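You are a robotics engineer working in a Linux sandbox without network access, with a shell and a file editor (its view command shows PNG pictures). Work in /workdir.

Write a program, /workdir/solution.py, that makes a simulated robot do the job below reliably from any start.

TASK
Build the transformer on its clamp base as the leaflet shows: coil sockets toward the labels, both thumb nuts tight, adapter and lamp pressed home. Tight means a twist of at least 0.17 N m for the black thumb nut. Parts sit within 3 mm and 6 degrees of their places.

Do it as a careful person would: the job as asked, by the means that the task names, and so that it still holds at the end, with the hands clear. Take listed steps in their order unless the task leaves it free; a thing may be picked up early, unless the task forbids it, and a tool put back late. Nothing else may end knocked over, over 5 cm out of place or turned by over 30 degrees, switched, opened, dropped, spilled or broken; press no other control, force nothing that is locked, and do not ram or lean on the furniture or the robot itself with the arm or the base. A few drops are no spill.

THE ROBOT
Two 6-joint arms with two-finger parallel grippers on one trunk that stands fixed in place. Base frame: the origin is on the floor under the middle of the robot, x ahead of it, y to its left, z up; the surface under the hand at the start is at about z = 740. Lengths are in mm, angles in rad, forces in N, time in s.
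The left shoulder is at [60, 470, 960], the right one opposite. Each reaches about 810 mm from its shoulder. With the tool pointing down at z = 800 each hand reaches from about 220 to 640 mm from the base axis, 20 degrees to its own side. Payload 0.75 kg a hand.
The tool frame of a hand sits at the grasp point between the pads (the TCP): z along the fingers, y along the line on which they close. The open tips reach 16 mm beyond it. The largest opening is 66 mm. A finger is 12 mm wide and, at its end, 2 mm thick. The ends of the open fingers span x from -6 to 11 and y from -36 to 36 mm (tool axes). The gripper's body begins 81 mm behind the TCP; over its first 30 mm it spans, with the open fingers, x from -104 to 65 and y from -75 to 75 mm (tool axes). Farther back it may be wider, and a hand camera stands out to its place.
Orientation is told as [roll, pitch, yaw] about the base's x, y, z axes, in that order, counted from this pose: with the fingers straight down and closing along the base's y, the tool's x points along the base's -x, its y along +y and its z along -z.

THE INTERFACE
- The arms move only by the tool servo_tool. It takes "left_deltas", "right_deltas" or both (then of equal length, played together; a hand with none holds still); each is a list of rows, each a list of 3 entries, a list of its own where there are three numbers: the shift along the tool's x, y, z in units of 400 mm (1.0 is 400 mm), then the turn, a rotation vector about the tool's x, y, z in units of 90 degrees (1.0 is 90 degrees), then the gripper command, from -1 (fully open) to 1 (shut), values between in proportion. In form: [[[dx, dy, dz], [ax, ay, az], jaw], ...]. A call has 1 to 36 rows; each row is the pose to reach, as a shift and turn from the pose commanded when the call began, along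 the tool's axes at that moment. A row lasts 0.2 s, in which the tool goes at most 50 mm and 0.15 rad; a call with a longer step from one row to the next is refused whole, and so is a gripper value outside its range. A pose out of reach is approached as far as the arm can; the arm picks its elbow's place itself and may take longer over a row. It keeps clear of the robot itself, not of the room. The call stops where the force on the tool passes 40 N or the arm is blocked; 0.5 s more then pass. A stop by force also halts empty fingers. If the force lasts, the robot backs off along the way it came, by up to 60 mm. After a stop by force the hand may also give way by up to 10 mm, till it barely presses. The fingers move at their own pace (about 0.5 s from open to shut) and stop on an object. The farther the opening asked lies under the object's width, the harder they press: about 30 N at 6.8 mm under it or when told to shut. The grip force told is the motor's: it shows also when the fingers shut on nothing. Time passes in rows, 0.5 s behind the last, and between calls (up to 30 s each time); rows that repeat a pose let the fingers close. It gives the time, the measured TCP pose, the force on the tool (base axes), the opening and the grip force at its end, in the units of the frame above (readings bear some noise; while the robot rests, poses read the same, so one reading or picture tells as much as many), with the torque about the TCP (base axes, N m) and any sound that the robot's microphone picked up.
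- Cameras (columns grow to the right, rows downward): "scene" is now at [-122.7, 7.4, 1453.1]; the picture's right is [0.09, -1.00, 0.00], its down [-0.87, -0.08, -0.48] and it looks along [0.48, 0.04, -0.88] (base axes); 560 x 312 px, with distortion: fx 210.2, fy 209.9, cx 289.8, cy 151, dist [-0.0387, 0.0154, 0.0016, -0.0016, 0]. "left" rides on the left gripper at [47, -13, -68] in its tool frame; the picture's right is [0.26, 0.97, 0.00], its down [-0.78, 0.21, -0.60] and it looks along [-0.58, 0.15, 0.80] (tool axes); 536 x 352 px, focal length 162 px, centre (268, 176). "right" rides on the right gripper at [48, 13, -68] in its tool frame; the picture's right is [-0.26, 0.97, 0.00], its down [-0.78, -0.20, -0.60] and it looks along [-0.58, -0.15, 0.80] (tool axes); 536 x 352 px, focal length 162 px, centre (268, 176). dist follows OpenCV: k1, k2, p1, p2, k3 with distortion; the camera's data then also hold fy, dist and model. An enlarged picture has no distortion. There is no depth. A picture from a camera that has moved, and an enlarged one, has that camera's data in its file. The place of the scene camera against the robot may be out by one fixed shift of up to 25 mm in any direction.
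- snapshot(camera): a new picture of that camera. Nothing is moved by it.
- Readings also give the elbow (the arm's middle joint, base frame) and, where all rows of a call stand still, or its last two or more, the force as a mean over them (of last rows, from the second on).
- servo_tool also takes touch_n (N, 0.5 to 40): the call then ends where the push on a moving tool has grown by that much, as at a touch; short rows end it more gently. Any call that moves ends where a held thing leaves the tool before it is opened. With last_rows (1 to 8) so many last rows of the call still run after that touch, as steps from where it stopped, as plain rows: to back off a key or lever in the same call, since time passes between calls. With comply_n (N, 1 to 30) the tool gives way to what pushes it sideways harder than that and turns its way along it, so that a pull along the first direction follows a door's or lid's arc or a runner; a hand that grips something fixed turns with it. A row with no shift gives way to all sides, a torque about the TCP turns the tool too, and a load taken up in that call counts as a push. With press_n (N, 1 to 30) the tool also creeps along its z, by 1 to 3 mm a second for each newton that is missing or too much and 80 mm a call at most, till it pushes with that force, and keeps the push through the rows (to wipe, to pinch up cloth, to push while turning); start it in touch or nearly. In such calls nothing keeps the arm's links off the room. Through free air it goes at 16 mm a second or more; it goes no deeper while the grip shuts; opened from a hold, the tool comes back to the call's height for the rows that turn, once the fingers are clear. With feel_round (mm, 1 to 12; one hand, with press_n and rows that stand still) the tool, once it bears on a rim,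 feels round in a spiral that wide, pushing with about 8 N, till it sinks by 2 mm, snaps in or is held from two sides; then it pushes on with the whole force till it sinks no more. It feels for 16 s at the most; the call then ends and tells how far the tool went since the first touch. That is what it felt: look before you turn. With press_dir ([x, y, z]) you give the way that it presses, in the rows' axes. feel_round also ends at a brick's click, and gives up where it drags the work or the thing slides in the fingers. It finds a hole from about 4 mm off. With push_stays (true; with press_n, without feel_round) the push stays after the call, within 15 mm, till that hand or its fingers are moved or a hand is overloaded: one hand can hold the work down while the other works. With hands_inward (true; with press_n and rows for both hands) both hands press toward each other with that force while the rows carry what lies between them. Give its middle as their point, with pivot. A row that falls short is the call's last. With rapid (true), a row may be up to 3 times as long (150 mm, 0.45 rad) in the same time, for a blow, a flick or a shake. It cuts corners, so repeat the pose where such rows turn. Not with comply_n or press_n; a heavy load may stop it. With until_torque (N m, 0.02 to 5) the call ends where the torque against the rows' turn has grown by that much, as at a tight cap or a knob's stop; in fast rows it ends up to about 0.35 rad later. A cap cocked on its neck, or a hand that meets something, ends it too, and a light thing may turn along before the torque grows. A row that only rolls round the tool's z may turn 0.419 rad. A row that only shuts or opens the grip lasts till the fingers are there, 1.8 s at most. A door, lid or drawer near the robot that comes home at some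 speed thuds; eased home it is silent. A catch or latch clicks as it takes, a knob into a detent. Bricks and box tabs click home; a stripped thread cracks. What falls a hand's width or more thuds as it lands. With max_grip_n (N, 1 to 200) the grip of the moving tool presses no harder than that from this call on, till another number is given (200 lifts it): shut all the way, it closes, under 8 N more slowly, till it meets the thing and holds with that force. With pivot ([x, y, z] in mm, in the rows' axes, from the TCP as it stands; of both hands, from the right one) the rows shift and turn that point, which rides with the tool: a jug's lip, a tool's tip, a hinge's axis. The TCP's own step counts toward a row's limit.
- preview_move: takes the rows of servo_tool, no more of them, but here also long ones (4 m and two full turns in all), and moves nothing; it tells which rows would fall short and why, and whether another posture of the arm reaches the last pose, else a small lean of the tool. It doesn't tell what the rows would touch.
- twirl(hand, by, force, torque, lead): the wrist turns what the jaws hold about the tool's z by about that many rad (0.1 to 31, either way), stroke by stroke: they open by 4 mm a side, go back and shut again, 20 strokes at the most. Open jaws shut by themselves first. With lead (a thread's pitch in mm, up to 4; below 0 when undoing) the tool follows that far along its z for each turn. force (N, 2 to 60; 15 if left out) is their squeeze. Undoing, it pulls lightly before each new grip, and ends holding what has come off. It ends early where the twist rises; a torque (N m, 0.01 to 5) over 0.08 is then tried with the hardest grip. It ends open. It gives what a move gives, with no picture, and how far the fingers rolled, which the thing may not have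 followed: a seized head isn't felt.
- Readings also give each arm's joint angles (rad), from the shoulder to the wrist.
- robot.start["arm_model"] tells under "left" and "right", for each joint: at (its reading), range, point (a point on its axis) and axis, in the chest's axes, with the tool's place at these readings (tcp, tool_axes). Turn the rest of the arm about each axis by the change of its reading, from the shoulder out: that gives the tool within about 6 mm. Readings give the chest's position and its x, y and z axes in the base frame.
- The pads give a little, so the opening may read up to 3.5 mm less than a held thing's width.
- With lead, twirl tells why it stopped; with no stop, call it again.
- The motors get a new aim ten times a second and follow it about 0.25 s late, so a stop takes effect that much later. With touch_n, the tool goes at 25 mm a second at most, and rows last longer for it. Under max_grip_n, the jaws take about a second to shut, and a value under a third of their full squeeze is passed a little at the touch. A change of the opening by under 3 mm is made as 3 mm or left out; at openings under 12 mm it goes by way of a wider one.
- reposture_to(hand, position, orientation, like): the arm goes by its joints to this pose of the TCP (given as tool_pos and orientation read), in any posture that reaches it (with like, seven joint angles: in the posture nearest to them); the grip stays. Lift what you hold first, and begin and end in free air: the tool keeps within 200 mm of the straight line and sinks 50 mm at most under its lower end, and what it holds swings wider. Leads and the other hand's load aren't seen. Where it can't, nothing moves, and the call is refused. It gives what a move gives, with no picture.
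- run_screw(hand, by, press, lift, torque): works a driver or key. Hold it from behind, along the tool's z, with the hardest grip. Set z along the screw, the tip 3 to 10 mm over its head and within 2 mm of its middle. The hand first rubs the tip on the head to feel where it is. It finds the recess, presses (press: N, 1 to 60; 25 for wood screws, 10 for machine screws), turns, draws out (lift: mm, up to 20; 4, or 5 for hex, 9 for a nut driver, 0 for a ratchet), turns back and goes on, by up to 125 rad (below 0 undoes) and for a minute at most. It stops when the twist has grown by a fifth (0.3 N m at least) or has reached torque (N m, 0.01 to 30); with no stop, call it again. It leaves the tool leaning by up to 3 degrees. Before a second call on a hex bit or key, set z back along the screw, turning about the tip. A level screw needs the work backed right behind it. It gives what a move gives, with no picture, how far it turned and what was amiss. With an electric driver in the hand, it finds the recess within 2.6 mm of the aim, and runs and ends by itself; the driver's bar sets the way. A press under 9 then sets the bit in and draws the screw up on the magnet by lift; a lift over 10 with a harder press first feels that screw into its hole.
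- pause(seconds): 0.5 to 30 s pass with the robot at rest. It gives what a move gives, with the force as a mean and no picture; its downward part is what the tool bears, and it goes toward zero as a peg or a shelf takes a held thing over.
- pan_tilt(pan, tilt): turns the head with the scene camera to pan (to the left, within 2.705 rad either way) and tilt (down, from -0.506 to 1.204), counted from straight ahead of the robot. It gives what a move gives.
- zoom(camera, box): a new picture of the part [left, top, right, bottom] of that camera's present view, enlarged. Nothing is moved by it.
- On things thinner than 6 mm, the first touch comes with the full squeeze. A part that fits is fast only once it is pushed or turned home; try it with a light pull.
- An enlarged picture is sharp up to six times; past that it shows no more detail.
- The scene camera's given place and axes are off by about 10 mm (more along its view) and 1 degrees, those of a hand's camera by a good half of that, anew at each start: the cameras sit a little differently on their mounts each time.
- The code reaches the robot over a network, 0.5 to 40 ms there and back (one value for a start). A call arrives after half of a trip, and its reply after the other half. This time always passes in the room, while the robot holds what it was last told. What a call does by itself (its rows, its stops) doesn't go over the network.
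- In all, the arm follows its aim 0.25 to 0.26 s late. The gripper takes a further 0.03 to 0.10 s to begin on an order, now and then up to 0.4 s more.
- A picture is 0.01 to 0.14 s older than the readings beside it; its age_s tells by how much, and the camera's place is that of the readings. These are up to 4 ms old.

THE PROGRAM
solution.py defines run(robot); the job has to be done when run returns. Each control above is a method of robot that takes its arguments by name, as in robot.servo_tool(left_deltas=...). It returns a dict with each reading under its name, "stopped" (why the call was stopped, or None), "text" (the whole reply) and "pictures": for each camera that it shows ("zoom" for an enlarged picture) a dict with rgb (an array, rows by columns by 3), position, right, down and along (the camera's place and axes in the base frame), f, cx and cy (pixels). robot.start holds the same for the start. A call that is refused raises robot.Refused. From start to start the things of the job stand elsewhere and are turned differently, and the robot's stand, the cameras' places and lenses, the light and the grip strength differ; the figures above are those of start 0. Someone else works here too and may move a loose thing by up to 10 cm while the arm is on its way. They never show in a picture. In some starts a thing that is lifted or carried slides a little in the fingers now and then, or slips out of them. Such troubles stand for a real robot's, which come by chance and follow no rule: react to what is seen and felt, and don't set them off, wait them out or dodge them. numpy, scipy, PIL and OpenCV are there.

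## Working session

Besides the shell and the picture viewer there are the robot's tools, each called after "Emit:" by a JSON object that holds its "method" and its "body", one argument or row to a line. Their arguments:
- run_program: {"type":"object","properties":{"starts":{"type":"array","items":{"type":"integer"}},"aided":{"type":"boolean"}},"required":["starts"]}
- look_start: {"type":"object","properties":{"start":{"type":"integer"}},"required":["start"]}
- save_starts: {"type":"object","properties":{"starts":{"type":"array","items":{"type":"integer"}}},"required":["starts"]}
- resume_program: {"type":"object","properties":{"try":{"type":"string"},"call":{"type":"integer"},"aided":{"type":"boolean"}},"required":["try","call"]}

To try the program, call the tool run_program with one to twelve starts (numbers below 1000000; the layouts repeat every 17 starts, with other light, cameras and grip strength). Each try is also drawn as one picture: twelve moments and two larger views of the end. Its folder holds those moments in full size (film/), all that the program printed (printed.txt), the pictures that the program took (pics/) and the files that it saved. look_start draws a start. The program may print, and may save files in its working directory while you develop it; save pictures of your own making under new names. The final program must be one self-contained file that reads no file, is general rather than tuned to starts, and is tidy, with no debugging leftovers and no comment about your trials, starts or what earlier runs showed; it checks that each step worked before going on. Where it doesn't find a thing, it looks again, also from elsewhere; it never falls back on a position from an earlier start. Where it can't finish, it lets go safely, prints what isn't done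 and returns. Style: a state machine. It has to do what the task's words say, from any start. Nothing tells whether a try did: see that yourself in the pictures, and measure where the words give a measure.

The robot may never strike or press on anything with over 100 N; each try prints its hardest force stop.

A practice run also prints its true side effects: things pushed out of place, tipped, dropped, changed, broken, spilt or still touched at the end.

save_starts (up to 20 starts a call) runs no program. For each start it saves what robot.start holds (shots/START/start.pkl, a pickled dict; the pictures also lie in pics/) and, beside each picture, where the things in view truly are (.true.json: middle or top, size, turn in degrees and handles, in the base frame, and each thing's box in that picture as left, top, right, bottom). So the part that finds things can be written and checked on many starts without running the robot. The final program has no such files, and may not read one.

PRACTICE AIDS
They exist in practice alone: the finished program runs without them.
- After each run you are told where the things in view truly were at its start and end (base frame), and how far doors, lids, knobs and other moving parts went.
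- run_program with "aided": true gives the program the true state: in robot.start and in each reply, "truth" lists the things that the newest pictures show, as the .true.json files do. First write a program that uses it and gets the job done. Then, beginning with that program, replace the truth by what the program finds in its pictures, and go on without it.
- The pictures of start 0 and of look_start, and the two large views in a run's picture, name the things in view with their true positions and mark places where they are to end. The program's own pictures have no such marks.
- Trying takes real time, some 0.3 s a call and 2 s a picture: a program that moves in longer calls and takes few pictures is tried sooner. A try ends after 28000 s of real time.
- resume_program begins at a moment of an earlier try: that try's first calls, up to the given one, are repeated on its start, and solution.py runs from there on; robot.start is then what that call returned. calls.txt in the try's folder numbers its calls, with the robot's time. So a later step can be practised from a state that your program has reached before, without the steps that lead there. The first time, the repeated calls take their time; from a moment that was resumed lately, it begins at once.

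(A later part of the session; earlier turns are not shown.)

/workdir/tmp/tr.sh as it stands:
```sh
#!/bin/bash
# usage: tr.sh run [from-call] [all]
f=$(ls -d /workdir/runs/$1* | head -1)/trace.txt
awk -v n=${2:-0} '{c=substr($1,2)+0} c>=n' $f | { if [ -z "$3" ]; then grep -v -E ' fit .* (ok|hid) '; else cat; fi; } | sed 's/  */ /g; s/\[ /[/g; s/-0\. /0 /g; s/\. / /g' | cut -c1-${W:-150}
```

```bash
cd /workdir && W=150 tmp/tr.sh 035_start47 0 | grep -E 'lamp (left|right) at|SETBACK|locate.*lamp' | cut -c1-150 | awk 'NR<=12 || NR%5==0'; echo; W=150 tmp/tr.sh 035_start46 0 | grep -E 'lamp (left|right) at|SETBACK|locate.*lamp|base JUMP' | cut -c1-150 | awk 'NR<=14 || NR%5==0'
```

```text
[15 9s] locate scene lamp False 1.33 [493.5 -115.4 757.5 58.6 83.7 83.7] 0.71
[762 880s] lamp right at [493.3 -113.8 757.5 59.5 82.7 82.7] grasp [0 10.4 0.5 58.1 58.1 -75.7] rest [409.5 -133.7 757.5 89 15.7 15.7]
[770 891s] locate right lamp False 1.44 [492.6 -114.4 757.5 58.9 83.1 83.4] 0.61
[770 891s] lamp right at [492.6 -114.8 757.7 58.5 83.6 84.4] grasp [0 9.9 3.2 69.3 69.3 -69.3] rest [350.9 -191 757.5 37.9 -104.1 -104.1]
[792 917s] lamp right at [351.1 -190 757.5 38 -104.3 -104 ] grasp [0 8.6 5.9 105.7 -105.7 35.9] rest False
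[798 927s] locate right lamp False 0.8 [375.7 -387.5 748.5 90 0 0 ] 0.24
[798 927s] lamp right at [374.9 -399 748.5 89.9 3.6 3.6] grasp [0 11.7 7.2 100.8 -100.8 41.8] rest False
[804 940s] locate right lamp False 0.82 [347.9 -180.8 757.5 86 31.3 31.3] 0.51
[804 940s] lamp right at [351.4 -190.2 757.5 87.5 24.9 24.9] grasp [0 10.7 8.7 105.7 -105.7 35.9] rest False
[809 944s] locate right lamp False 0.9 [400.9 -174.4 757.5 58.6 -83.7 -83.7] 0.52
[809 944s] lamp right at [405.1 -176.9 757.5 37.5 -104.2 -104.5] grasp [0 10.7 8.7 105.7 -105.7 35.9] rest False
[815 958s] locate right lamp False 0.82 [404.5 -176.3 757.5 37.3 -104.6 -104.4] 0.45
[820 963s] lamp right at [404.4 -175.5 757.6 38.1 -104.7 -103.8] grasp [0 10.7 8.7 105.7 -105.7 35.9] rest False
[835 977s] locate right lamp False 0.88 [406.3 -177.5 757.6 36.9 -104.1 -105 ] 0.45
[845 986s] lamp right at [406.7 -179 757.6 36.9 -104.3 -105 ] grasp [0 10.7 8.7 105.7 -105.7 35.9] rest False
[860 1000s] locate right lamp False 0.76 [407.1 -178.7 757.5 37 -104.6 -104.8] 0.43
[870 1009s] lamp right at [407.4 -178.5 757.6 37 -104.6 -104.9] grasp [0 10.7 8.7 105.7 -105.7 35.9] rest False
[881 1028s] SETBACK lamp it is not where it was
[902 1054s] locate right lamp False 0 False None
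[918 1067s] locate right lamp False 1.06 [410.6 -411.1 757 76.6 64.3 -76.6] 0.49

[15 10s] locate scene lamp False 1.1 [598.7 -162.5 748.5 10.7 122 122 ] 0.58
[350 396s] SETBACK thumb nut it comes down on the rim
[589 662s] fit r base JUMP n211 s0.72 v0.33 m40 [2.7 0.6 2.1 0 -0.2 -1.7]
[616 700s] SETBACK thumb nut it is not on its stud
[628 709s] fit s base JUMP n366 s0.63 v0.50 m183 [19.9 14 1.4 -0.3 -0.4 5.7]
[656 750s] SETBACK thumb nut it is not between the fingers
[732 826s] SETBACK thumb nut it is not between the fingers
[859 965s] lamp right at [600.8 -177 748.5 0.3 127.3 127.1] grasp [-8.8 15 0 -29.6 -110.4 110.4] rest [361.3 0.2 757.5 73.7 -61.9 -61.9]
[866 979s] locate right lamp False 1.51 [601.1 -177.9 748.5 0.1 -127.2 -127.1] 0.65
[866 979s] lamp right at [601 -177.8 748.5 0.6 -127 -127 ] grasp [-8.8 15 0 -29.6 -110.4 110.4] rest [361.3 0.2 757.5 73.7 -61.9 -61.9]
[889 1011s] lamp right at [364.2 0.7 757.5 73.1 -62.9 -62.9] grasp [0 11.7 7.2 100.8 -100.8 41.8] rest False
[894 1018s] locate right lamp False 0.72 [364.3 1.2 757.5 73.1 -62.9 -62.9] 0.42
[894 1018s] lamp right at [364 1.1 757.5 73.1 -63.1 -63 ] grasp [0 8.6 5.9 105.7 -105.7 35.9] rest False
[899 1022s] locate right lamp False 0.75 [364.2 1.5 757.5 73.2 -62.8 -62.9] 0.45
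[899 1022s] lamp right at [363.9 1.2 757.6 73.5 -62.8 -62.8] grasp [0 10.7 8.7 105.7 -105.7 35.9] rest False
[914 1035s] locate right lamp False 0.77 [364.2 0.9 757.5 73.2 -62.8 -62.8] 0.42
[924 1045s] lamp right at [364.4 0.6 757.6 73.3 -63.3 -62.9] grasp [0 8.6 5.9 105.7 -105.7 35.9] rest False
[939 1057s] locate right lamp False 0.75 [363.9 0.8 757.5 73.1 -62.8 -62.8] 0.44
[949 1065s] lamp right at [365.6 1 757.7 72 -62.3 -63.8] grasp [0 10.7 8.7 105.7 -105.7 35.9] rest False
[964 1076s] locate right lamp False 0.78 [364.8 0.5 757.5 73.2 -62.9 -62.8] 0.44
[974 1084s] lamp right at [364.2 0.4 757.5 73.3 -63 -62.7] grasp [0 10.7 8.7 105.7 -105.7 35.9] rest False
[989 1097s] locate right lamp False 0.87 [364.7 0.8 757.6 73.1 -62.9 -62.9] 0.48
```

```bash
cd /workdir && ls && wc -l src/* && cat build.sh && cat dev/main.py && cat tmp/tr.sh
```

```text
__pycache__
build.sh
dev
exp
pics
runs
shots
solution.py
src
start0
tmp
tools.py
   202 src/a_geom.py
   189 src/b_parts.py
   215 src/c_vision.py
   118 src/d_belief.py
   352 src/e_arm.py
   408 src/f_plan.py
    62 src/g_eyes.py
   169 src/h_search.py
   235 src/i_bench.py
   608 src/j_job.py
  2558 total
#!/bin/bash
# usage: build.sh [extra files]
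cd /workdir && cat src/*.py "$@" > solution.py && python -m py_compile solution.py && wc -l solution.py
RESUME = None
MAX_CALLS = 2200
TRUE_NAMES = {'core': 'horseshoe core', 'yoke': 'iron yoke', 'bar': 'clamp bar', 'blue coil': 'blue coil', 'red coil': 'red coil', 'thumb nut': 'black thumb nut', 'adapter': 'coax adapter', 'lamp': 'white lamp module'}
def truth_off(job):
    """true offset of the part's middle from its seat, in the base's axes"""
    try:
        b = RB.truth['clamp base'][0]; B = pose(np.r_[b['centre'][:2], 749], rot_z(b['yaw'] * DEG))
        seat = job.step.seat; h = job.step.holder
        for s in job.steps[::-1]:
            if s.part is h: seat = s.seat @ seat; h = s.holder
        want = apply(seat, job.part.shape.middle)
        t = min(RB.truth[TRUE_NAMES[job.part.name]], key=lambda t: norm(apply(inv(B), t['centre']) - want))
        return f"T{(apply(inv(B), t['centre']) - want).round(0)} y{t['yaw'] - b['yaw']:.0f} t{t['tilt']}"
    except Exception as e:
        return ''
def run(robot):
    rb = begin(robot)
    try:
        if RESUME:
            job = restore(glob.glob('/workdir/runs/' + RESUME + '*')[0]); state = getattr(job, job.state)
        else:
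            job = Job(rb); state = job.start
        while state and rb.calls < MAX_CALLS:
            job.state = state.__name__; say('==', job.state, f'({time.time() - rb.t0:.0f})')
            if job.state in ('choose', 'align', 'search', 'run_down', 'tighten', 'press'): checkpoint(job, job.state)
            try:
                state = state()
            except (Setback, robot.Refused) as e:
                say('SETBACK', job.part.name, e); state = job.after_setback(state, e)
    except Exception:
        say('CRASH', traceback.format_exc()); raise
    finally:
        rb.save()
#!/bin/bash
# usage: tr.sh run [from-call] [all]
f=$(ls -d /workdir/runs/$1* | head -1)/trace.txt
awk -v n=${2:-0} '{c=substr($1,2)+0} c>=n' $f | { if [ -z "$3" ]; then grep -v -E ' fit .* (ok|hid) '; else cat; fi; } | sed 's/  */ /g; s/\[ /[/g; s/-0\. /0 /g; s/\. / /g' | cut -c1-${W:-150}
```

```bash
cd /workdir && cat src/j_job.py
```

```text
# ---------------------------------------------------------------------------
# The leaflet's steps
# ---------------------------------------------------------------------------

class Step:
    """A part, the thing that takes it, and its seat on that thing.

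    depth: the height over the seat at which it enters its guide.  stop: the height at which it stands
    until it is fastened.  play: how far it is usually off when seated, and slack: how far it may seem
    to be, in mm and degrees.  layer: it covers lower layers."""

    def __init__(self, part, holder, seat, depth, play, slack, layer=None, stop=0.0):
        self.part, self.holder, self.seat = part, holder, pose(seat)
        self.depth, self.play, self.slack, self.layer, self.stop = depth, play, slack, layer, stop
        self.fast, self.done, self.misplaced = False, False, False
        self.tries, self.turned = 0, 0.0

    @property
    def goal(self):
        return self.holder.place @ self.seat

    @property
    def built(self):
        return self.part.known and self.part.parent is self.holder

    def twin(self):
        """Of the turns that leave the part the same, the one that brings it nearest to its seat."""
        return max(self.part.kind.twins, key=lambda R: np.trace(self.goal[:3, :3].T @ self.part.place[:3, :3] @ R))

    def offset(self):
        """How the part is off its seat, along the seat's axes."""
        off = change_between(self.goal, self.part.place @ pose(rotation=self.twin()))
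        off[5] *= self.part.kind is not NUT
        return off

    def near(self):
        off = self.offset()
        return norm(off[:2]) < 10 and norm(off[3:]) < 12 * DEG and -8 < off[2] < self.depth + 3

    def entered(self):
        if self.fast or self.turned > 2 * np.pi:
            return self.near()
        off = self.offset()
        return (norm(off[:2]) < self.slack[0] and abs(off[5]) < self.slack[1] * DEG and norm(off[3:5]) < 6 * DEG
                and -5 < off[2] < max(self.depth - 3, 2))

    def confirm(self):
        """Takes in that the part is in its guide, and notes whether that completes the step."""
        self.part.flip(self.twin())
        height = self.offset()[2]
        self.done = height < (3.5 if self.fast else 0.8 if self.stop else 2) and (self.fast or self.part.kind is not NUT)
        if self.done or self.stop:
            (shift, yaw), tilt = self.play, 1 if self.stop else 0.15
            self.part.tie(self.seat, spread((shift, shift, 0.2 if self.done else 6), (tilt, tilt, yaw)))

    def lose(self):
        self.part.hang_on(None)
        self.fast, self.done = False, False

    def covers(self, other):
        return self.built and None not in (self.layer, other.layer) and self.layer > other.layer

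    def awkwardness(self, T):
        """A cost for tool poses at the seat: what is screwed or pressed is best held and seen from above."""
        lean = np.arccos(np.clip(-T[:, 2, 2], -1, 1))
        return (lean ** 2 + 2.5 * ramp(T[:, 2, 0], -0.6, -1)) * bool(self.stop)


def leaflet_steps(things):
    _, _, base, red, blue, bar, core, yoke, lamp, adapter, *nuts = things
    return [Step(core, base, (0, 0, POCKET_FLOOR + 35), 19, (0.5, 0.5), (4, 4), layer=0),
            Step(blue, core, (-LEG_X, 0, 7), 50, (0.5, 2), (4, 7), layer=1),
            Step(red, core, (LEG_X, 0, 7), 50, (0.5, 2), (4, 7), layer=1),
            Step(yoke, core, (0, -0.7, 45), 0, (3, 5), (1.7, 3), layer=2),  # pressing the modules home shifts it to +y
            Step(bar, base, (0, 0, 109), 24, (0.6, 0.4), (4, 2.5), layer=3),
            Step(nuts[0], base, (-POST_X, 0, 121.5), 14, (0.3, 60), (4, 1), stop=5.5),
            Step(nuts[1], base, (POST_X, 0, 121.5), 14, (0.3, 60), (4, 1), stop=5.5),
            Step(adapter, blue, (0, SOCKET_Y, 11.5), 15, (0.5, 1), (4, 7), stop=6),
            Step(lamp, red, (0, SOCKET_Y, 11.5), 15, (0.5, 1), (4, 7), stop=6)]


# ---------------------------------------------------------------------------
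# The job: a state machine. Each state is a method that returns the next one.
# ---------------------------------------------------------------------------

class Job:
    MAX_TRIES = 24  # grasps and setbacks for one step
    HEAD_POSES = ((0.0, 0.85), (0.15, 0.8), (-0.15, 0.9))
    NUT_OPENING = 42.0  # mm
    LIGHT_GRIP, FULL_GRIP = 10, 200  # N
    SNUG, TIGHT = 0.18, 0.36  # N m as read, with up to 0.1 of the wrist's own friction
    THREAD = 38.0  # rad that a nut turns before it bears on the bar
    PUSHES = (10, 16, 22, 28, 34)  # N
    FEELERS = np.array([(0, 0, 0), (0, 0, 0), (0, 1.4, 0), (0, -1.4, 0), (1.4, 0, 0), (-1.4, 0, 0)])  # mm beside a guide

    def __init__(self, robot):
        self.bench = Bench(robot)
        self.steps = leaflet_steps(self.bench.things)
        self.step, self.arm, self.transfer = self.steps[0], self.bench.arms[0], None
        self.calibrated, self.mishaps, self.aside = False, 0, np.zeros(3)

    @property
    def part(self):
        return self.step.part

    @property
    def camera(self):
        return self.bench.eyes[self.arm]

    def after_setback(self, state, trouble):
        print(f"{self.part.name}: {trouble}")
        self.step.tries += 1
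        self.mishaps += 1
        if state == self.finish:
            return self.report
        if state == self.give_up:
            return self.finish
        return self.recover if self.step.tries <= self.MAX_TRIES else self.give_up

    # Looking and deciding

    def start(self):
        for arm in self.bench.arms:
            arm.take_over()
        return self.search

    def search(self):
        """Looks over the table with the arms out of the way, and closer for what the next step needs."""
        bench = self.bench
        for arm in bench.arms:
            bench.park(arm)
        if not bench.board.known:
            bench.aim_head(*self.HEAD_POSES[self.step.tries % len(self.HEAD_POSES)])
        bench.survey()
        if not bench.board.known:
            raise Setback("the board is not in sight")
        if bench.base.known and not self.calibrated:
            for arm in bench.arms[::-1]:
                bench.calibrate(arm)
            self.calibrated = True
        self.pick_step()
        for thing in (bench.base, self.part):
            if not thing.known and not bench.hunt(thing):
                bench.decoys.clear()
                raise Setback(f"the {thing.name} is not in sight")
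        return self.check

    def check(self):
        """Looks from close by whether the part put on last sits in its place, and the loose yoke in its own."""
        bench = self.bench
        clamped = any(step.turned for step in self.steps)
        verdicts = {step: [] for step in self.steps
                    if step.built and (not step.done or step.part.kind is YOKE and not clamped)}
        for step in verdicts:
            step.part.doubt(spread(1.2, 1.2))
        looks = 0
        for arm, yaw in itertools.product(sorted(bench.arms, key=lambda arm: arm is not self.arm), (25, 65, -10)):
            unsure = [step for step, said in verdicts.items() if "in" not in said and len(said) < 2]
            if not unsure or looks == 4:
                break
            parts = [step.part for step in unsure]
            if bench.view_from(arm, np.mean([part.middle for part in parts], 0), 180, yaw, leans=(30, 45, 15, 0)):
                looks += 1
                seen = bench.measure_assembly(bench.eyes[arm], [bench.base] + parts)
                if seen[bench.base] == 0:
                    raise Setback("the base is not where it was")
                say('  check', *[f'{s.part.name} {seen[s.part] and round(seen[s.part], 2)} {dq(s.offset())}' for s in unsure], truth_off(self))  #dev
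                for step in unsure:
                    if seen[step.part] == 0:
                        verdicts[step].append("gone")
                    elif (seen[step.part] or 0) > 0.38:
                        verdicts[step].append("in" if step.entered() else "off")
        for step, said in verdicts.items():
            if "in" in said or not said and step.entered():
                step.confirm()
            elif len(said) > 1 or not step.done:
                step.lose()
                step.misplaced = step.part.known = "off" in said
        return self.choose

    def pick_step(self):
        """Takes up the first step that is not done; a post gets the nearest nut that is free."""
        self.step = step = next((step for step in self.steps if not step.done), self.step)
        if step.part.kind is NUT and not step.built:
            rival = next(other for other in self.steps if other.part.kind is NUT and other is not step)
            distances = [norm(nut.middle - step.goal[:3, 3]) if nut.known else np.inf for nut in (step.part, rival.part)]
            if distances[1] < distances[0] and not rival.built:
                step.part, rival.part = rival.part, step.part

    def choose(self):
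        """Decides what to do next, and with which hand and grasp."""
        bench = self.bench
        self.pick_step()
        step = self.step
        if step.done:
            return self.finish
        step.tries += 1
        if step.tries > self.MAX_TRIES:
            return self.give_up
        if not (self.part.known and bench.base.known and self.calibrated):
            return self.search
        if not step.built and not step.misplaced and step.near():
            self.part.hang_on(step.holder)
            return self.check
        if self.part.kind is NUT and step.built:
            return self.run_down
        bench.lay_on_ground(self.part)
        in_the_way = [other for other in self.steps if other.covers(step)]
        self.step = in_the_way[-1] if in_the_way else step
        space = Space(bench.others(self.part))
        self.transfer = not in_the_way and plan_transfer(space, bench.arms, step) or plan_removal(space, bench.arms, self.part)
        if not self.transfer:
            return self.inspect
        self.arm, self.mishaps = self.transfer.arm, 0
        say(self.part.name, self.arm.side, 'at', pq(self.part.place), 'grasp', pq(self.transfer.grasp), 'rest', self.transfer.rest is not None and pq(self.transfer.rest))  #dev
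        return self.approach

    def inspect(self):
        """Takes a close look at a part that seems to lie where no hand can take it."""
        bench, point = self.bench, self.part.middle
        self.step.lose()
        for arm in sorted(bench.arms, key=lambda arm: norm(arm.root.place[:3, 3] - point)):
            if bench.view_from(arm, point, 200, (30, 75, -10)[self.step.tries % 3]):
                return self.find_nearby(arm, [])
        self.part.known = False
        raise Setback("it is out of reach")

    def find_nearby(self, arm, favourites):
        bench, part, point = self.bench, self.part, self.part.middle
        if not bench.locate_near(arm, part, point, part.shape.radius + 40, favourites):
            bench.decoys.append((part.kind, point))
            raise Setback("it is not where it was")
        return self.choose

    # Picking up

    def approach(self):
        """Hovers over the part and makes sure that it lies as planned."""
        bench, arm, part = self.bench, self.arm, self.part
        bench.make_room_for(arm)
        space, planned = Space(bench.others()), part.place
        at_part = arm.posture_for(planned @ self.transfer.grasp)
        for height in (55, 75, 100, 130, 165):
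            hover = raised(arm, at_part, height)
            points, room = body(arm, hover[None], FULL_OPENING)
            if not space.cramped(points, room + 6).any():
                break
        arm.travel(plan_path(space, arm, hover))
        arm.set_jaw(FULL_OPENING)
        part.doubt(spread((2, 2, 0.3), (1, 1, 3), planned))
        bench.lay_on_ground(part)
        seen = bench.measure(self.camera, [part])[0] or 0
        if seen < (0.42 if part.seen_closely else 0.65):
            self.step.lose()
            return self.find_nearby(arm, [(part.place, spread(1, 2))] if seen else [])
        moved = change_between(planned, part.place)
        return self.grasp if norm(moved[:3]) < 3 and norm(moved[3:]) < 5 * DEG else self.choose

    def grasp(self):
        bench, arm, part, transfer = self.bench, self.arm, self.part, self.transfer
        arm.set_jaw(transfer.opening)
        bench.go(arm, shifted(part.place @ transfer.grasp, 35 * UP))
        bench.see_fingers(arm)
        for height in (16, 0, 0):
            if bench.measure(self.camera, [part], least=0.2)[0] == 0:
                arm.grudges.append(part.place @ transfer.grasp)
                raise Setback("it is not where it was")
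            target = shifted(part.place @ transfer.grasp, height * UP)
            say('  off', dq(change_between(target, arm.place)))  #dev
            if norm(change_between(target, arm.place)[:3]) > 2:
                arm.slide(target, 7, free=height > 0, dwell=1)
        arm.set_jaw(0, max_grip_n=self.FULL_GRIP)
        say('  width', arm.opening, transfer.width, arm.reply[arm.side + '_finger_force'])  #dev
        if not transfer.width - 4.5 < arm.opening < transfer.span + 2:
            arm.grudges.append(arm.place)
            raise Setback("it is not between the fingers")
        plugged = self.step.built and self.step.stop
        self.step.lose()
        self.step.misplaced, self.step.turned, self.aside, arm.sounds = False, 0.0, np.zeros(3), ""
        held = inv(arm.place) @ part.place
        skew = np.cross(held[:3, :3] @ transfer.axis, Y_AXIS)
        squared = ramp(arm.opening + 1.5, transfer.span, transfer.width) if transfer.span > transfer.width + 2 else 1
        centre = apply(held, transfer.point)
        part.put(arm.tool, pose(centre * (1, 0, 1), turn(squared * skew)) @ pose(-centre) @ held, spread(0, norm(skew) / DEG / 3))
        arm.load, part.seen_closely = part, True
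        part.doubt(sliding(part, 1.8, 4))
        if plugged:
            part.flip(self.step.twin())
            return self.press
        bench.rise(arm)
        self.see_load()
        say('  in hand', dq(change_between(transfer.grasp, inv(part.local))))  #dev
        return self.carry

    def holds_part(self):
        return self.arm.load is not None and self.arm.opening > self.transfer.width - 4.5

    def see_load(self, around=None):
        """Measures how the part sits in the fingers, and in the same picture the assembly around a thing."""
        bench, part = self.bench, self.part
        if not self.holds_part():
            raise Setback("it has slipped from the fingers")
        part.doubt(sliding(part, 0.6, 0.8))
        if around:
            seen = bench.measure_assembly(self.camera, [part, around], [part])
        else:
            seen = {part: bench.measure(self.camera, [part])[0]}
        if seen[part] is not None and seen[part] < 0.4:
            part.doubt(sliding(part, 6, 15))
            if bench.measure(self.camera, [part])[0] == 0:
                raise Setback("it has slid in the fingers")
        return seen

    def holds_firmly(self):
        """Whether the pads still cover enough of a part that is to be turned or pressed."""
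        off = apply(self.part.local, self.transfer.point) - apply(inv(self.transfer.grasp), self.transfer.point)
        return not self.step.stop or (abs(off[0]) < 4.5 and off[2] < 4.5)

    # Putting down

    def carry(self):
        """Decides where the part can go with the grasp that the hand truly has."""
        arm, part, step, transfer = self.arm, self.part, self.step, self.transfer
        space, grasp = Space(self.bench.others()), inv(part.local)
        if transfer.to_seat and self.mishaps < 2 and self.holds_firmly():
            goals = np.array([step.goal @ pose(rotation=twin) @ grasp for twin in part.kind.twins])
            costs = posture_costs(space, arm, goals, arm.weight, transfer.span + RELEASE_PLAY, step.depth + 14, lenient=True)
            if np.isfinite(costs.min()):
                twin = part.kind.twins[(costs + step.awkwardness(goals)).argmin()]
                part.flip(twin.T)
                transfer.grasp, transfer.point = pose(rotation=twin) @ transfer.grasp, twin @ transfer.point
                return self.align
        now, hand_down = part.place[:3, :3], TOOL_DOWN @ part.local[:3, :3]
        usual, *unusual = (nearest_twin(part.kind, R, hand_down) for R in part.kind.rests)
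        toppling = [now @ turn(0.55 * tipping(part.kind, now, [usual]))] * (step.tries % 3 == 2)
        planned = [] if transfer.rest is None else [transfer.rest]
        for places in itertools.chain([planned], (resting_places(space, part.kind, turns) for turns in ([usual], toppling, unusual) if turns)):
            if places:
                costs = posture_costs(space, arm, np.array(places) @ grasp, arm.weight, transfer.span + RELEASE_PLAY, 30, lenient=True)
                if np.isfinite(costs.min()):
                    transfer.to_seat, transfer.rest = False, places[costs.argmin()]
                    return self.set_down
        return self.abandon

    def set_down(self):
        bench, arm, part, rest = self.bench, self.arm, self.part, self.transfer.rest
        bench.go(arm, shifted(rest, 20 * UP) @ inv(part.local))
        self.see_load()
        view = View(self.camera.enlarge(self.camera.size / 2, 1), self.camera.gain)
        for thing in (bench.board, bench.base):
            bench.fit(self.camera, view, thing)
        arm.slide(shifted(rest, 5 * UP) @ inv(part.local), 7, dwell=1)
        arm.slide(shifted(rest, -2 * UP) @ inv(part.local), 3, free=False, dwell=1)
        self.let_go()
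        part.put(None, pose(np.r_[part.place[:2, 3], rest[2, 3]], rest[:3, :3]), spread((2, 2, 0.3), (1, 1, 4), rest))
        bench.rise(arm)
        part.known = bench.measure(self.camera, [part])[0] != 0
        return self.choose

    def abandon(self):
        """Lowers the part onto the freest spot of the board, and lets it settle as it will."""
        bench, arm, part = self.bench, self.arm, self.part
        space, options = Space(bench.others()), []
        hand, room = hand_skin(arm.side, 2 * round(arm.opening / 2))
        points, room = np.vstack([apply(part.local, part.kind.skin), hand]), np.r_[np.full(len(part.kind.skin), 3), room]
        for R in [arm.place[:3, :3]] + [rot_z(yaw) @ rot_y(-0.3) @ TOOL_DOWN @ rot_z(roll) for yaw in SIDES for roll in (0, 1.5, 3)]:
            for x, y in itertools.product(range(260, 560, 30), range(-260, 261, 30)):
                T = pose((x, y, 0), R)
                T[2, 3] = (space.grown(apply(T, points), room) - apply(T, points)[:, 2]).max()
                fall = apply(T @ part.local, part.kind.skin)[:, 2].min() - BOARD_TOP
                options.append((strain(arm.posture_for(T), 0.08) + abs(fall) / 3 + np.hypot(x - 380, y) / 60, T))
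        for _, T in sorted(options, key=lambda option: option[0])[:60:5]:
            with contextlib.suppress(Setback):
                bench.go(arm, shifted(T, 15 * UP))
                arm.slide(T, 4, free=False, dwell=1)
                break
        self.let_go()
        part.known = False
        bench.rise(arm)
        return self.search

    def let_go(self):
        self.arm.set_jaw(self.transfer.span + RELEASE_PLAY)
        self.part.hang_on(None)
        self.arm.load = None

    # Fitting a part into its seat

    def tool_at(self, height):
        """The tool's pose that holds the part so high over its seat."""
        return self.step.goal @ pose(height * UP + self.aside) @ inv(self.part.local)

    def watch(self):
        """Measures the held part against its seat; returns how it is off."""
        bench, step = self.bench, self.step
        near = self.see_load(step.holder)
        far = bench.measure_assembly(bench.head, [self.part, step.holder], [self.part])
        if not any(seen[thing] for seen in (near, far) for thing in (bench.base, step.holder)):
            raise Setback("the base is not where it was")
        say('  off seat', dq(step.offset()), 'F', self.arm.reply[self.arm.side + '_ft_force'], truth_off(self))  #dev
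        return step.offset()

    def hover(self, *heights, free=False):
        """Holds the part at each of the heights over the mouth of its guide; free tells that it starts untouched."""
        for k, height in enumerate(heights):
            self.arm.slide(self.tool_at(self.step.depth + height), 4, free=free or k > 0, dwell=1)
            self.watch()

    def align(self):
        """Brings the part right over the mouth of its guide."""
        bench, arm, step = self.bench, self.arm, self.step
        self.aside = np.zeros(3)
        bench.go(arm, self.tool_at(step.depth + 16))
        before = self.part.local
        self.watch()
        slid = change_between(before, self.part.local)
        if norm(slid[:3]) > 5 or norm(slid[3:]) > 6 * DEG:
            return self.carry
        if not any(node is step.holder and np.allclose(T, step.seat) for node, T, _ in self.part.haunts):
            self.part.haunts += [(step.holder, shifted(step.seat, height * UP), spread((2, 2, 3), 4))
                                 for height in {0, step.stop, step.depth}]
        self.hover(9, 5, 2, free=True)
        return self.insert if step.depth else self.land

    def land(self):
        """Sets a part that has no guide down on its seat, again and again until it lands true."""
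        for attempt in range(8):
            self.arm.slide(self.tool_at(-1.5), 4, free=False, dwell=1)
            off = self.watch()
            if norm(off[:2]) < 0.7 + 0.1 * attempt and off[2] < 1.5 and self.step.entered():
                return self.release
            self.aside[:2] = np.clip(self.aside[:2] - 0.4 * off[:2], -1.5, 1.5)
            self.hover(5, 2)
        raise Setback("it does not land true")

    def insert(self):
        arm, step = self.arm, self.step
        if not any(self.feel_into_guide(k) for k in range(len(self.FEELERS))):
            raise Setback("it comes down on the rim")
        arm.slide(self.tool_at(step.stop - 2), 4, free=False, dwell=1)
        height = self.watch()[2]
        if not step.entered() or not step.stop and height > max(step.depth / 4, 2):
            raise Setback("it does not go down")
        return self.press if self.part.kind in (ADAPTER, LAMP) else self.release

    def feel_into_guide(self, attempt):
        """Lowers the part gently at or beside the mouth of its guide; returns whether it goes in."""
        arm, step = self.arm, self.step
        if attempt:
            self.aside = self.FEELERS[attempt].copy()
            self.hover(5, 2)
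        arm.slide(self.tool_at(step.depth - 6), 2, free=False, dwell=1)
        return self.watch()[2] < step.depth - 2.5

    def press(self):
        """Pushes a module down harder and harder until it snaps home."""
        arm, step = self.arm, self.step
        try:
            for push in self.PUSHES:
                arm.bear_down(push)
                say('  push', push, arm.reply[arm.side + '_ft_force'], arm.reply.get('heard'), truth_off(self))  #dev
                if "snap" in arm.sounds:
                    break
                if self.watch()[2] > step.stop + 2.5:
                    raise Setback("it jams in the sockets")
        except Setback:
            if "snap" not in arm.sounds:
                raise
        step.fast, arm.push = "snap" in arm.sounds, np.zeros(3)
        arm.grudges.append(arm.place)
        return self.release

    def release(self):
        bench, arm, step, part = self.bench, self.arm, self.step, self.part
        height = step.offset()[2]
        self.let_go()
        part.hang_on(step.holder)
        part.shift(np.r_[0, 0, -height / 2, 0, 0, 0])
        part.doubt(spread((0.7, 0.7, abs(height) / 2 + 1), 1))
        bench.rise(arm)
        bench.base.doubt(spread((1, 1, 0), (0, 0, 0.5)))
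        seen = bench.measure_assembly(self.camera, [part, step.holder])[part]
        say('  released', dq(step.offset()), truth_off(self))  #dev
        return self.run_down if part.kind is NUT and seen and step.entered() else self.check

    # Screwing a nut

    def centre_on_nut(self, roll):
        """Brings the open fingers around the nut, with the last joint at the angle roll."""
        bench, arm, nut = self.bench, self.arm, self.part
        for _ in range(5):
            nut.doubt(spread((0, 0, 0.5), 0))
            if bench.measure_assembly(self.camera, [bench.base, nut])[nut] == 0:
                raise Setback("it is not on its stud")
            T = turning_pose(arm, nut) @ pose(rotation=rot_z(roll))
            off = change_between(T, arm.place)
            if norm(off[:2]) < 0.9 and abs(off[2]) < 1.2:
                break
            arm.slide(shifted(T, 8 * UP * (off[2] < -15)), 5, dwell=1)

    def check_nut_grip(self):
        if not 20.5 < self.arm.opening < 27:
            raise Setback("it is not between the fingers")

    def run_down(self):
        """Spins the nut down its stud in long strokes with a light grip, until it is close over the bar."""
        bench, step, nut = self.bench, self.step, self.part
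        if step.turned > 2.5 * self.THREAD:
            return self.give_up
        step.fast = False
        step.confirm()
        self.arm = arm = min(bench.arms, key=lambda arm: norm(arm.root.place[:2, 3] - nut.middle[:2]))
        bench.make_room_for(arm)
        bench.go(arm, shifted(turning_pose(arm, nut) @ pose(rotation=rot_z(-2)), 25 * UP))
        arm.set_jaw(self.NUT_OPENING)
        bench.see_fingers(arm)
        snug = False
        while step.turned < self.THREAD - 5 and not snug:
            self.centre_on_nut(-2)
            arm.set_jaw(0, max_grip_n=self.LIGHT_GRIP)
            self.check_nut_grip()
            step.turned, step.tries = step.turned + 4, 0
            arm.roll(2)
            snug = arm.twist > self.SNUG
            say('  stroke twist', round(arm.twist, 2), arm.opening, 'h', step.offset()[2].round(1), truth_off(self))  #dev
            arm.squeeze(self.NUT_OPENING)
            arm.roll(-2)
            nut.shift(np.r_[-0.6 * UP, 0, 0, 0])
        return self.tighten

    def tighten(self):
        """Turns the nut on in small steps with the full grip, until it has twice resisted firmly."""
        arm = self.arm
        for _ in range(8):
            arm.roll(-1.3)
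            self.centre_on_nut(-1.3)
            arm.set_jaw(0, max_grip_n=self.FULL_GRIP)
            self.step.turned += 2.6
            twists, angle = [0], -1.3
            while angle < 1.3 and not self.step.fast:
                self.check_nut_grip()
                angle += 0.07 if max(twists[-2:]) > self.SNUG else 0.2
                arm.roll(angle)
                twists.append(arm.twist)
                self.step.fast = sum(twist > self.TIGHT for twist in twists) >= 2
            say('  tighten', np.round(twists[1:], 2), arm.opening, arm.reply.get('heard'), 'h', self.step.offset()[2].round(1), truth_off(self))  #dev
            arm.squeeze(self.NUT_OPENING)
            if self.step.fast:
                self.bench.rise(arm)
                return self.check
        raise Setback("it does not get tight")

    # Setbacks and the end

    def recover(self):
        """Frees the hand; then tries again with the part that it holds, or takes a fresh look."""
        bench, arm = self.bench, self.arm
        arm.push = np.zeros(3)
        if self.holds_part():
            if self.mishaps == 2:
                arm.grudges.append(arm.place)
            bench.rise(arm, 15)
            arm.take_over()
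            if self.mishaps > 5:
                return self.abandon
            if bench.measure(bench.head, [bench.base])[0] == 0:
                bench.locate(bench.head, bench.head.panorama(bench.WORK_AREA, 1150), bench.base)
                bench.base.known = True
            self.see_load()
            return self.carry
        if arm.load:
            arm.load.hang_on(None)
            arm.load.known, arm.load = False, None
        if arm.jaw < arm.opening - 1:
            arm.squeeze(min(arm.opening + GRASP_PLAY, FULL_OPENING))
        if arm.place[2, 3] < BOARD_TOP + 180:
            bench.rise(arm)
        for arm in bench.arms:
            if not arm.synced:
                arm.take_over()
        return self.search

    def give_up(self):
        if self.holds_part():
            self.bench.rise(self.arm, 15)
            self.abandon()
        return self.finish

    def finish(self):
        for arm in self.bench.arms:
            self.bench.park(arm)
        return self.report

    def report(self):
        undone = [step.part.name for step in self.steps if not step.done]
        print("Not done: " + ", ".join(undone) if undone else "The transformer is built.")


def run(robot):
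    job = Job(robot)
    state = job.start
    while state:
        try:
            state = state()
        except (Setback, robot.Refused) as trouble:
            state = job.after_setback(state, trouble)
```

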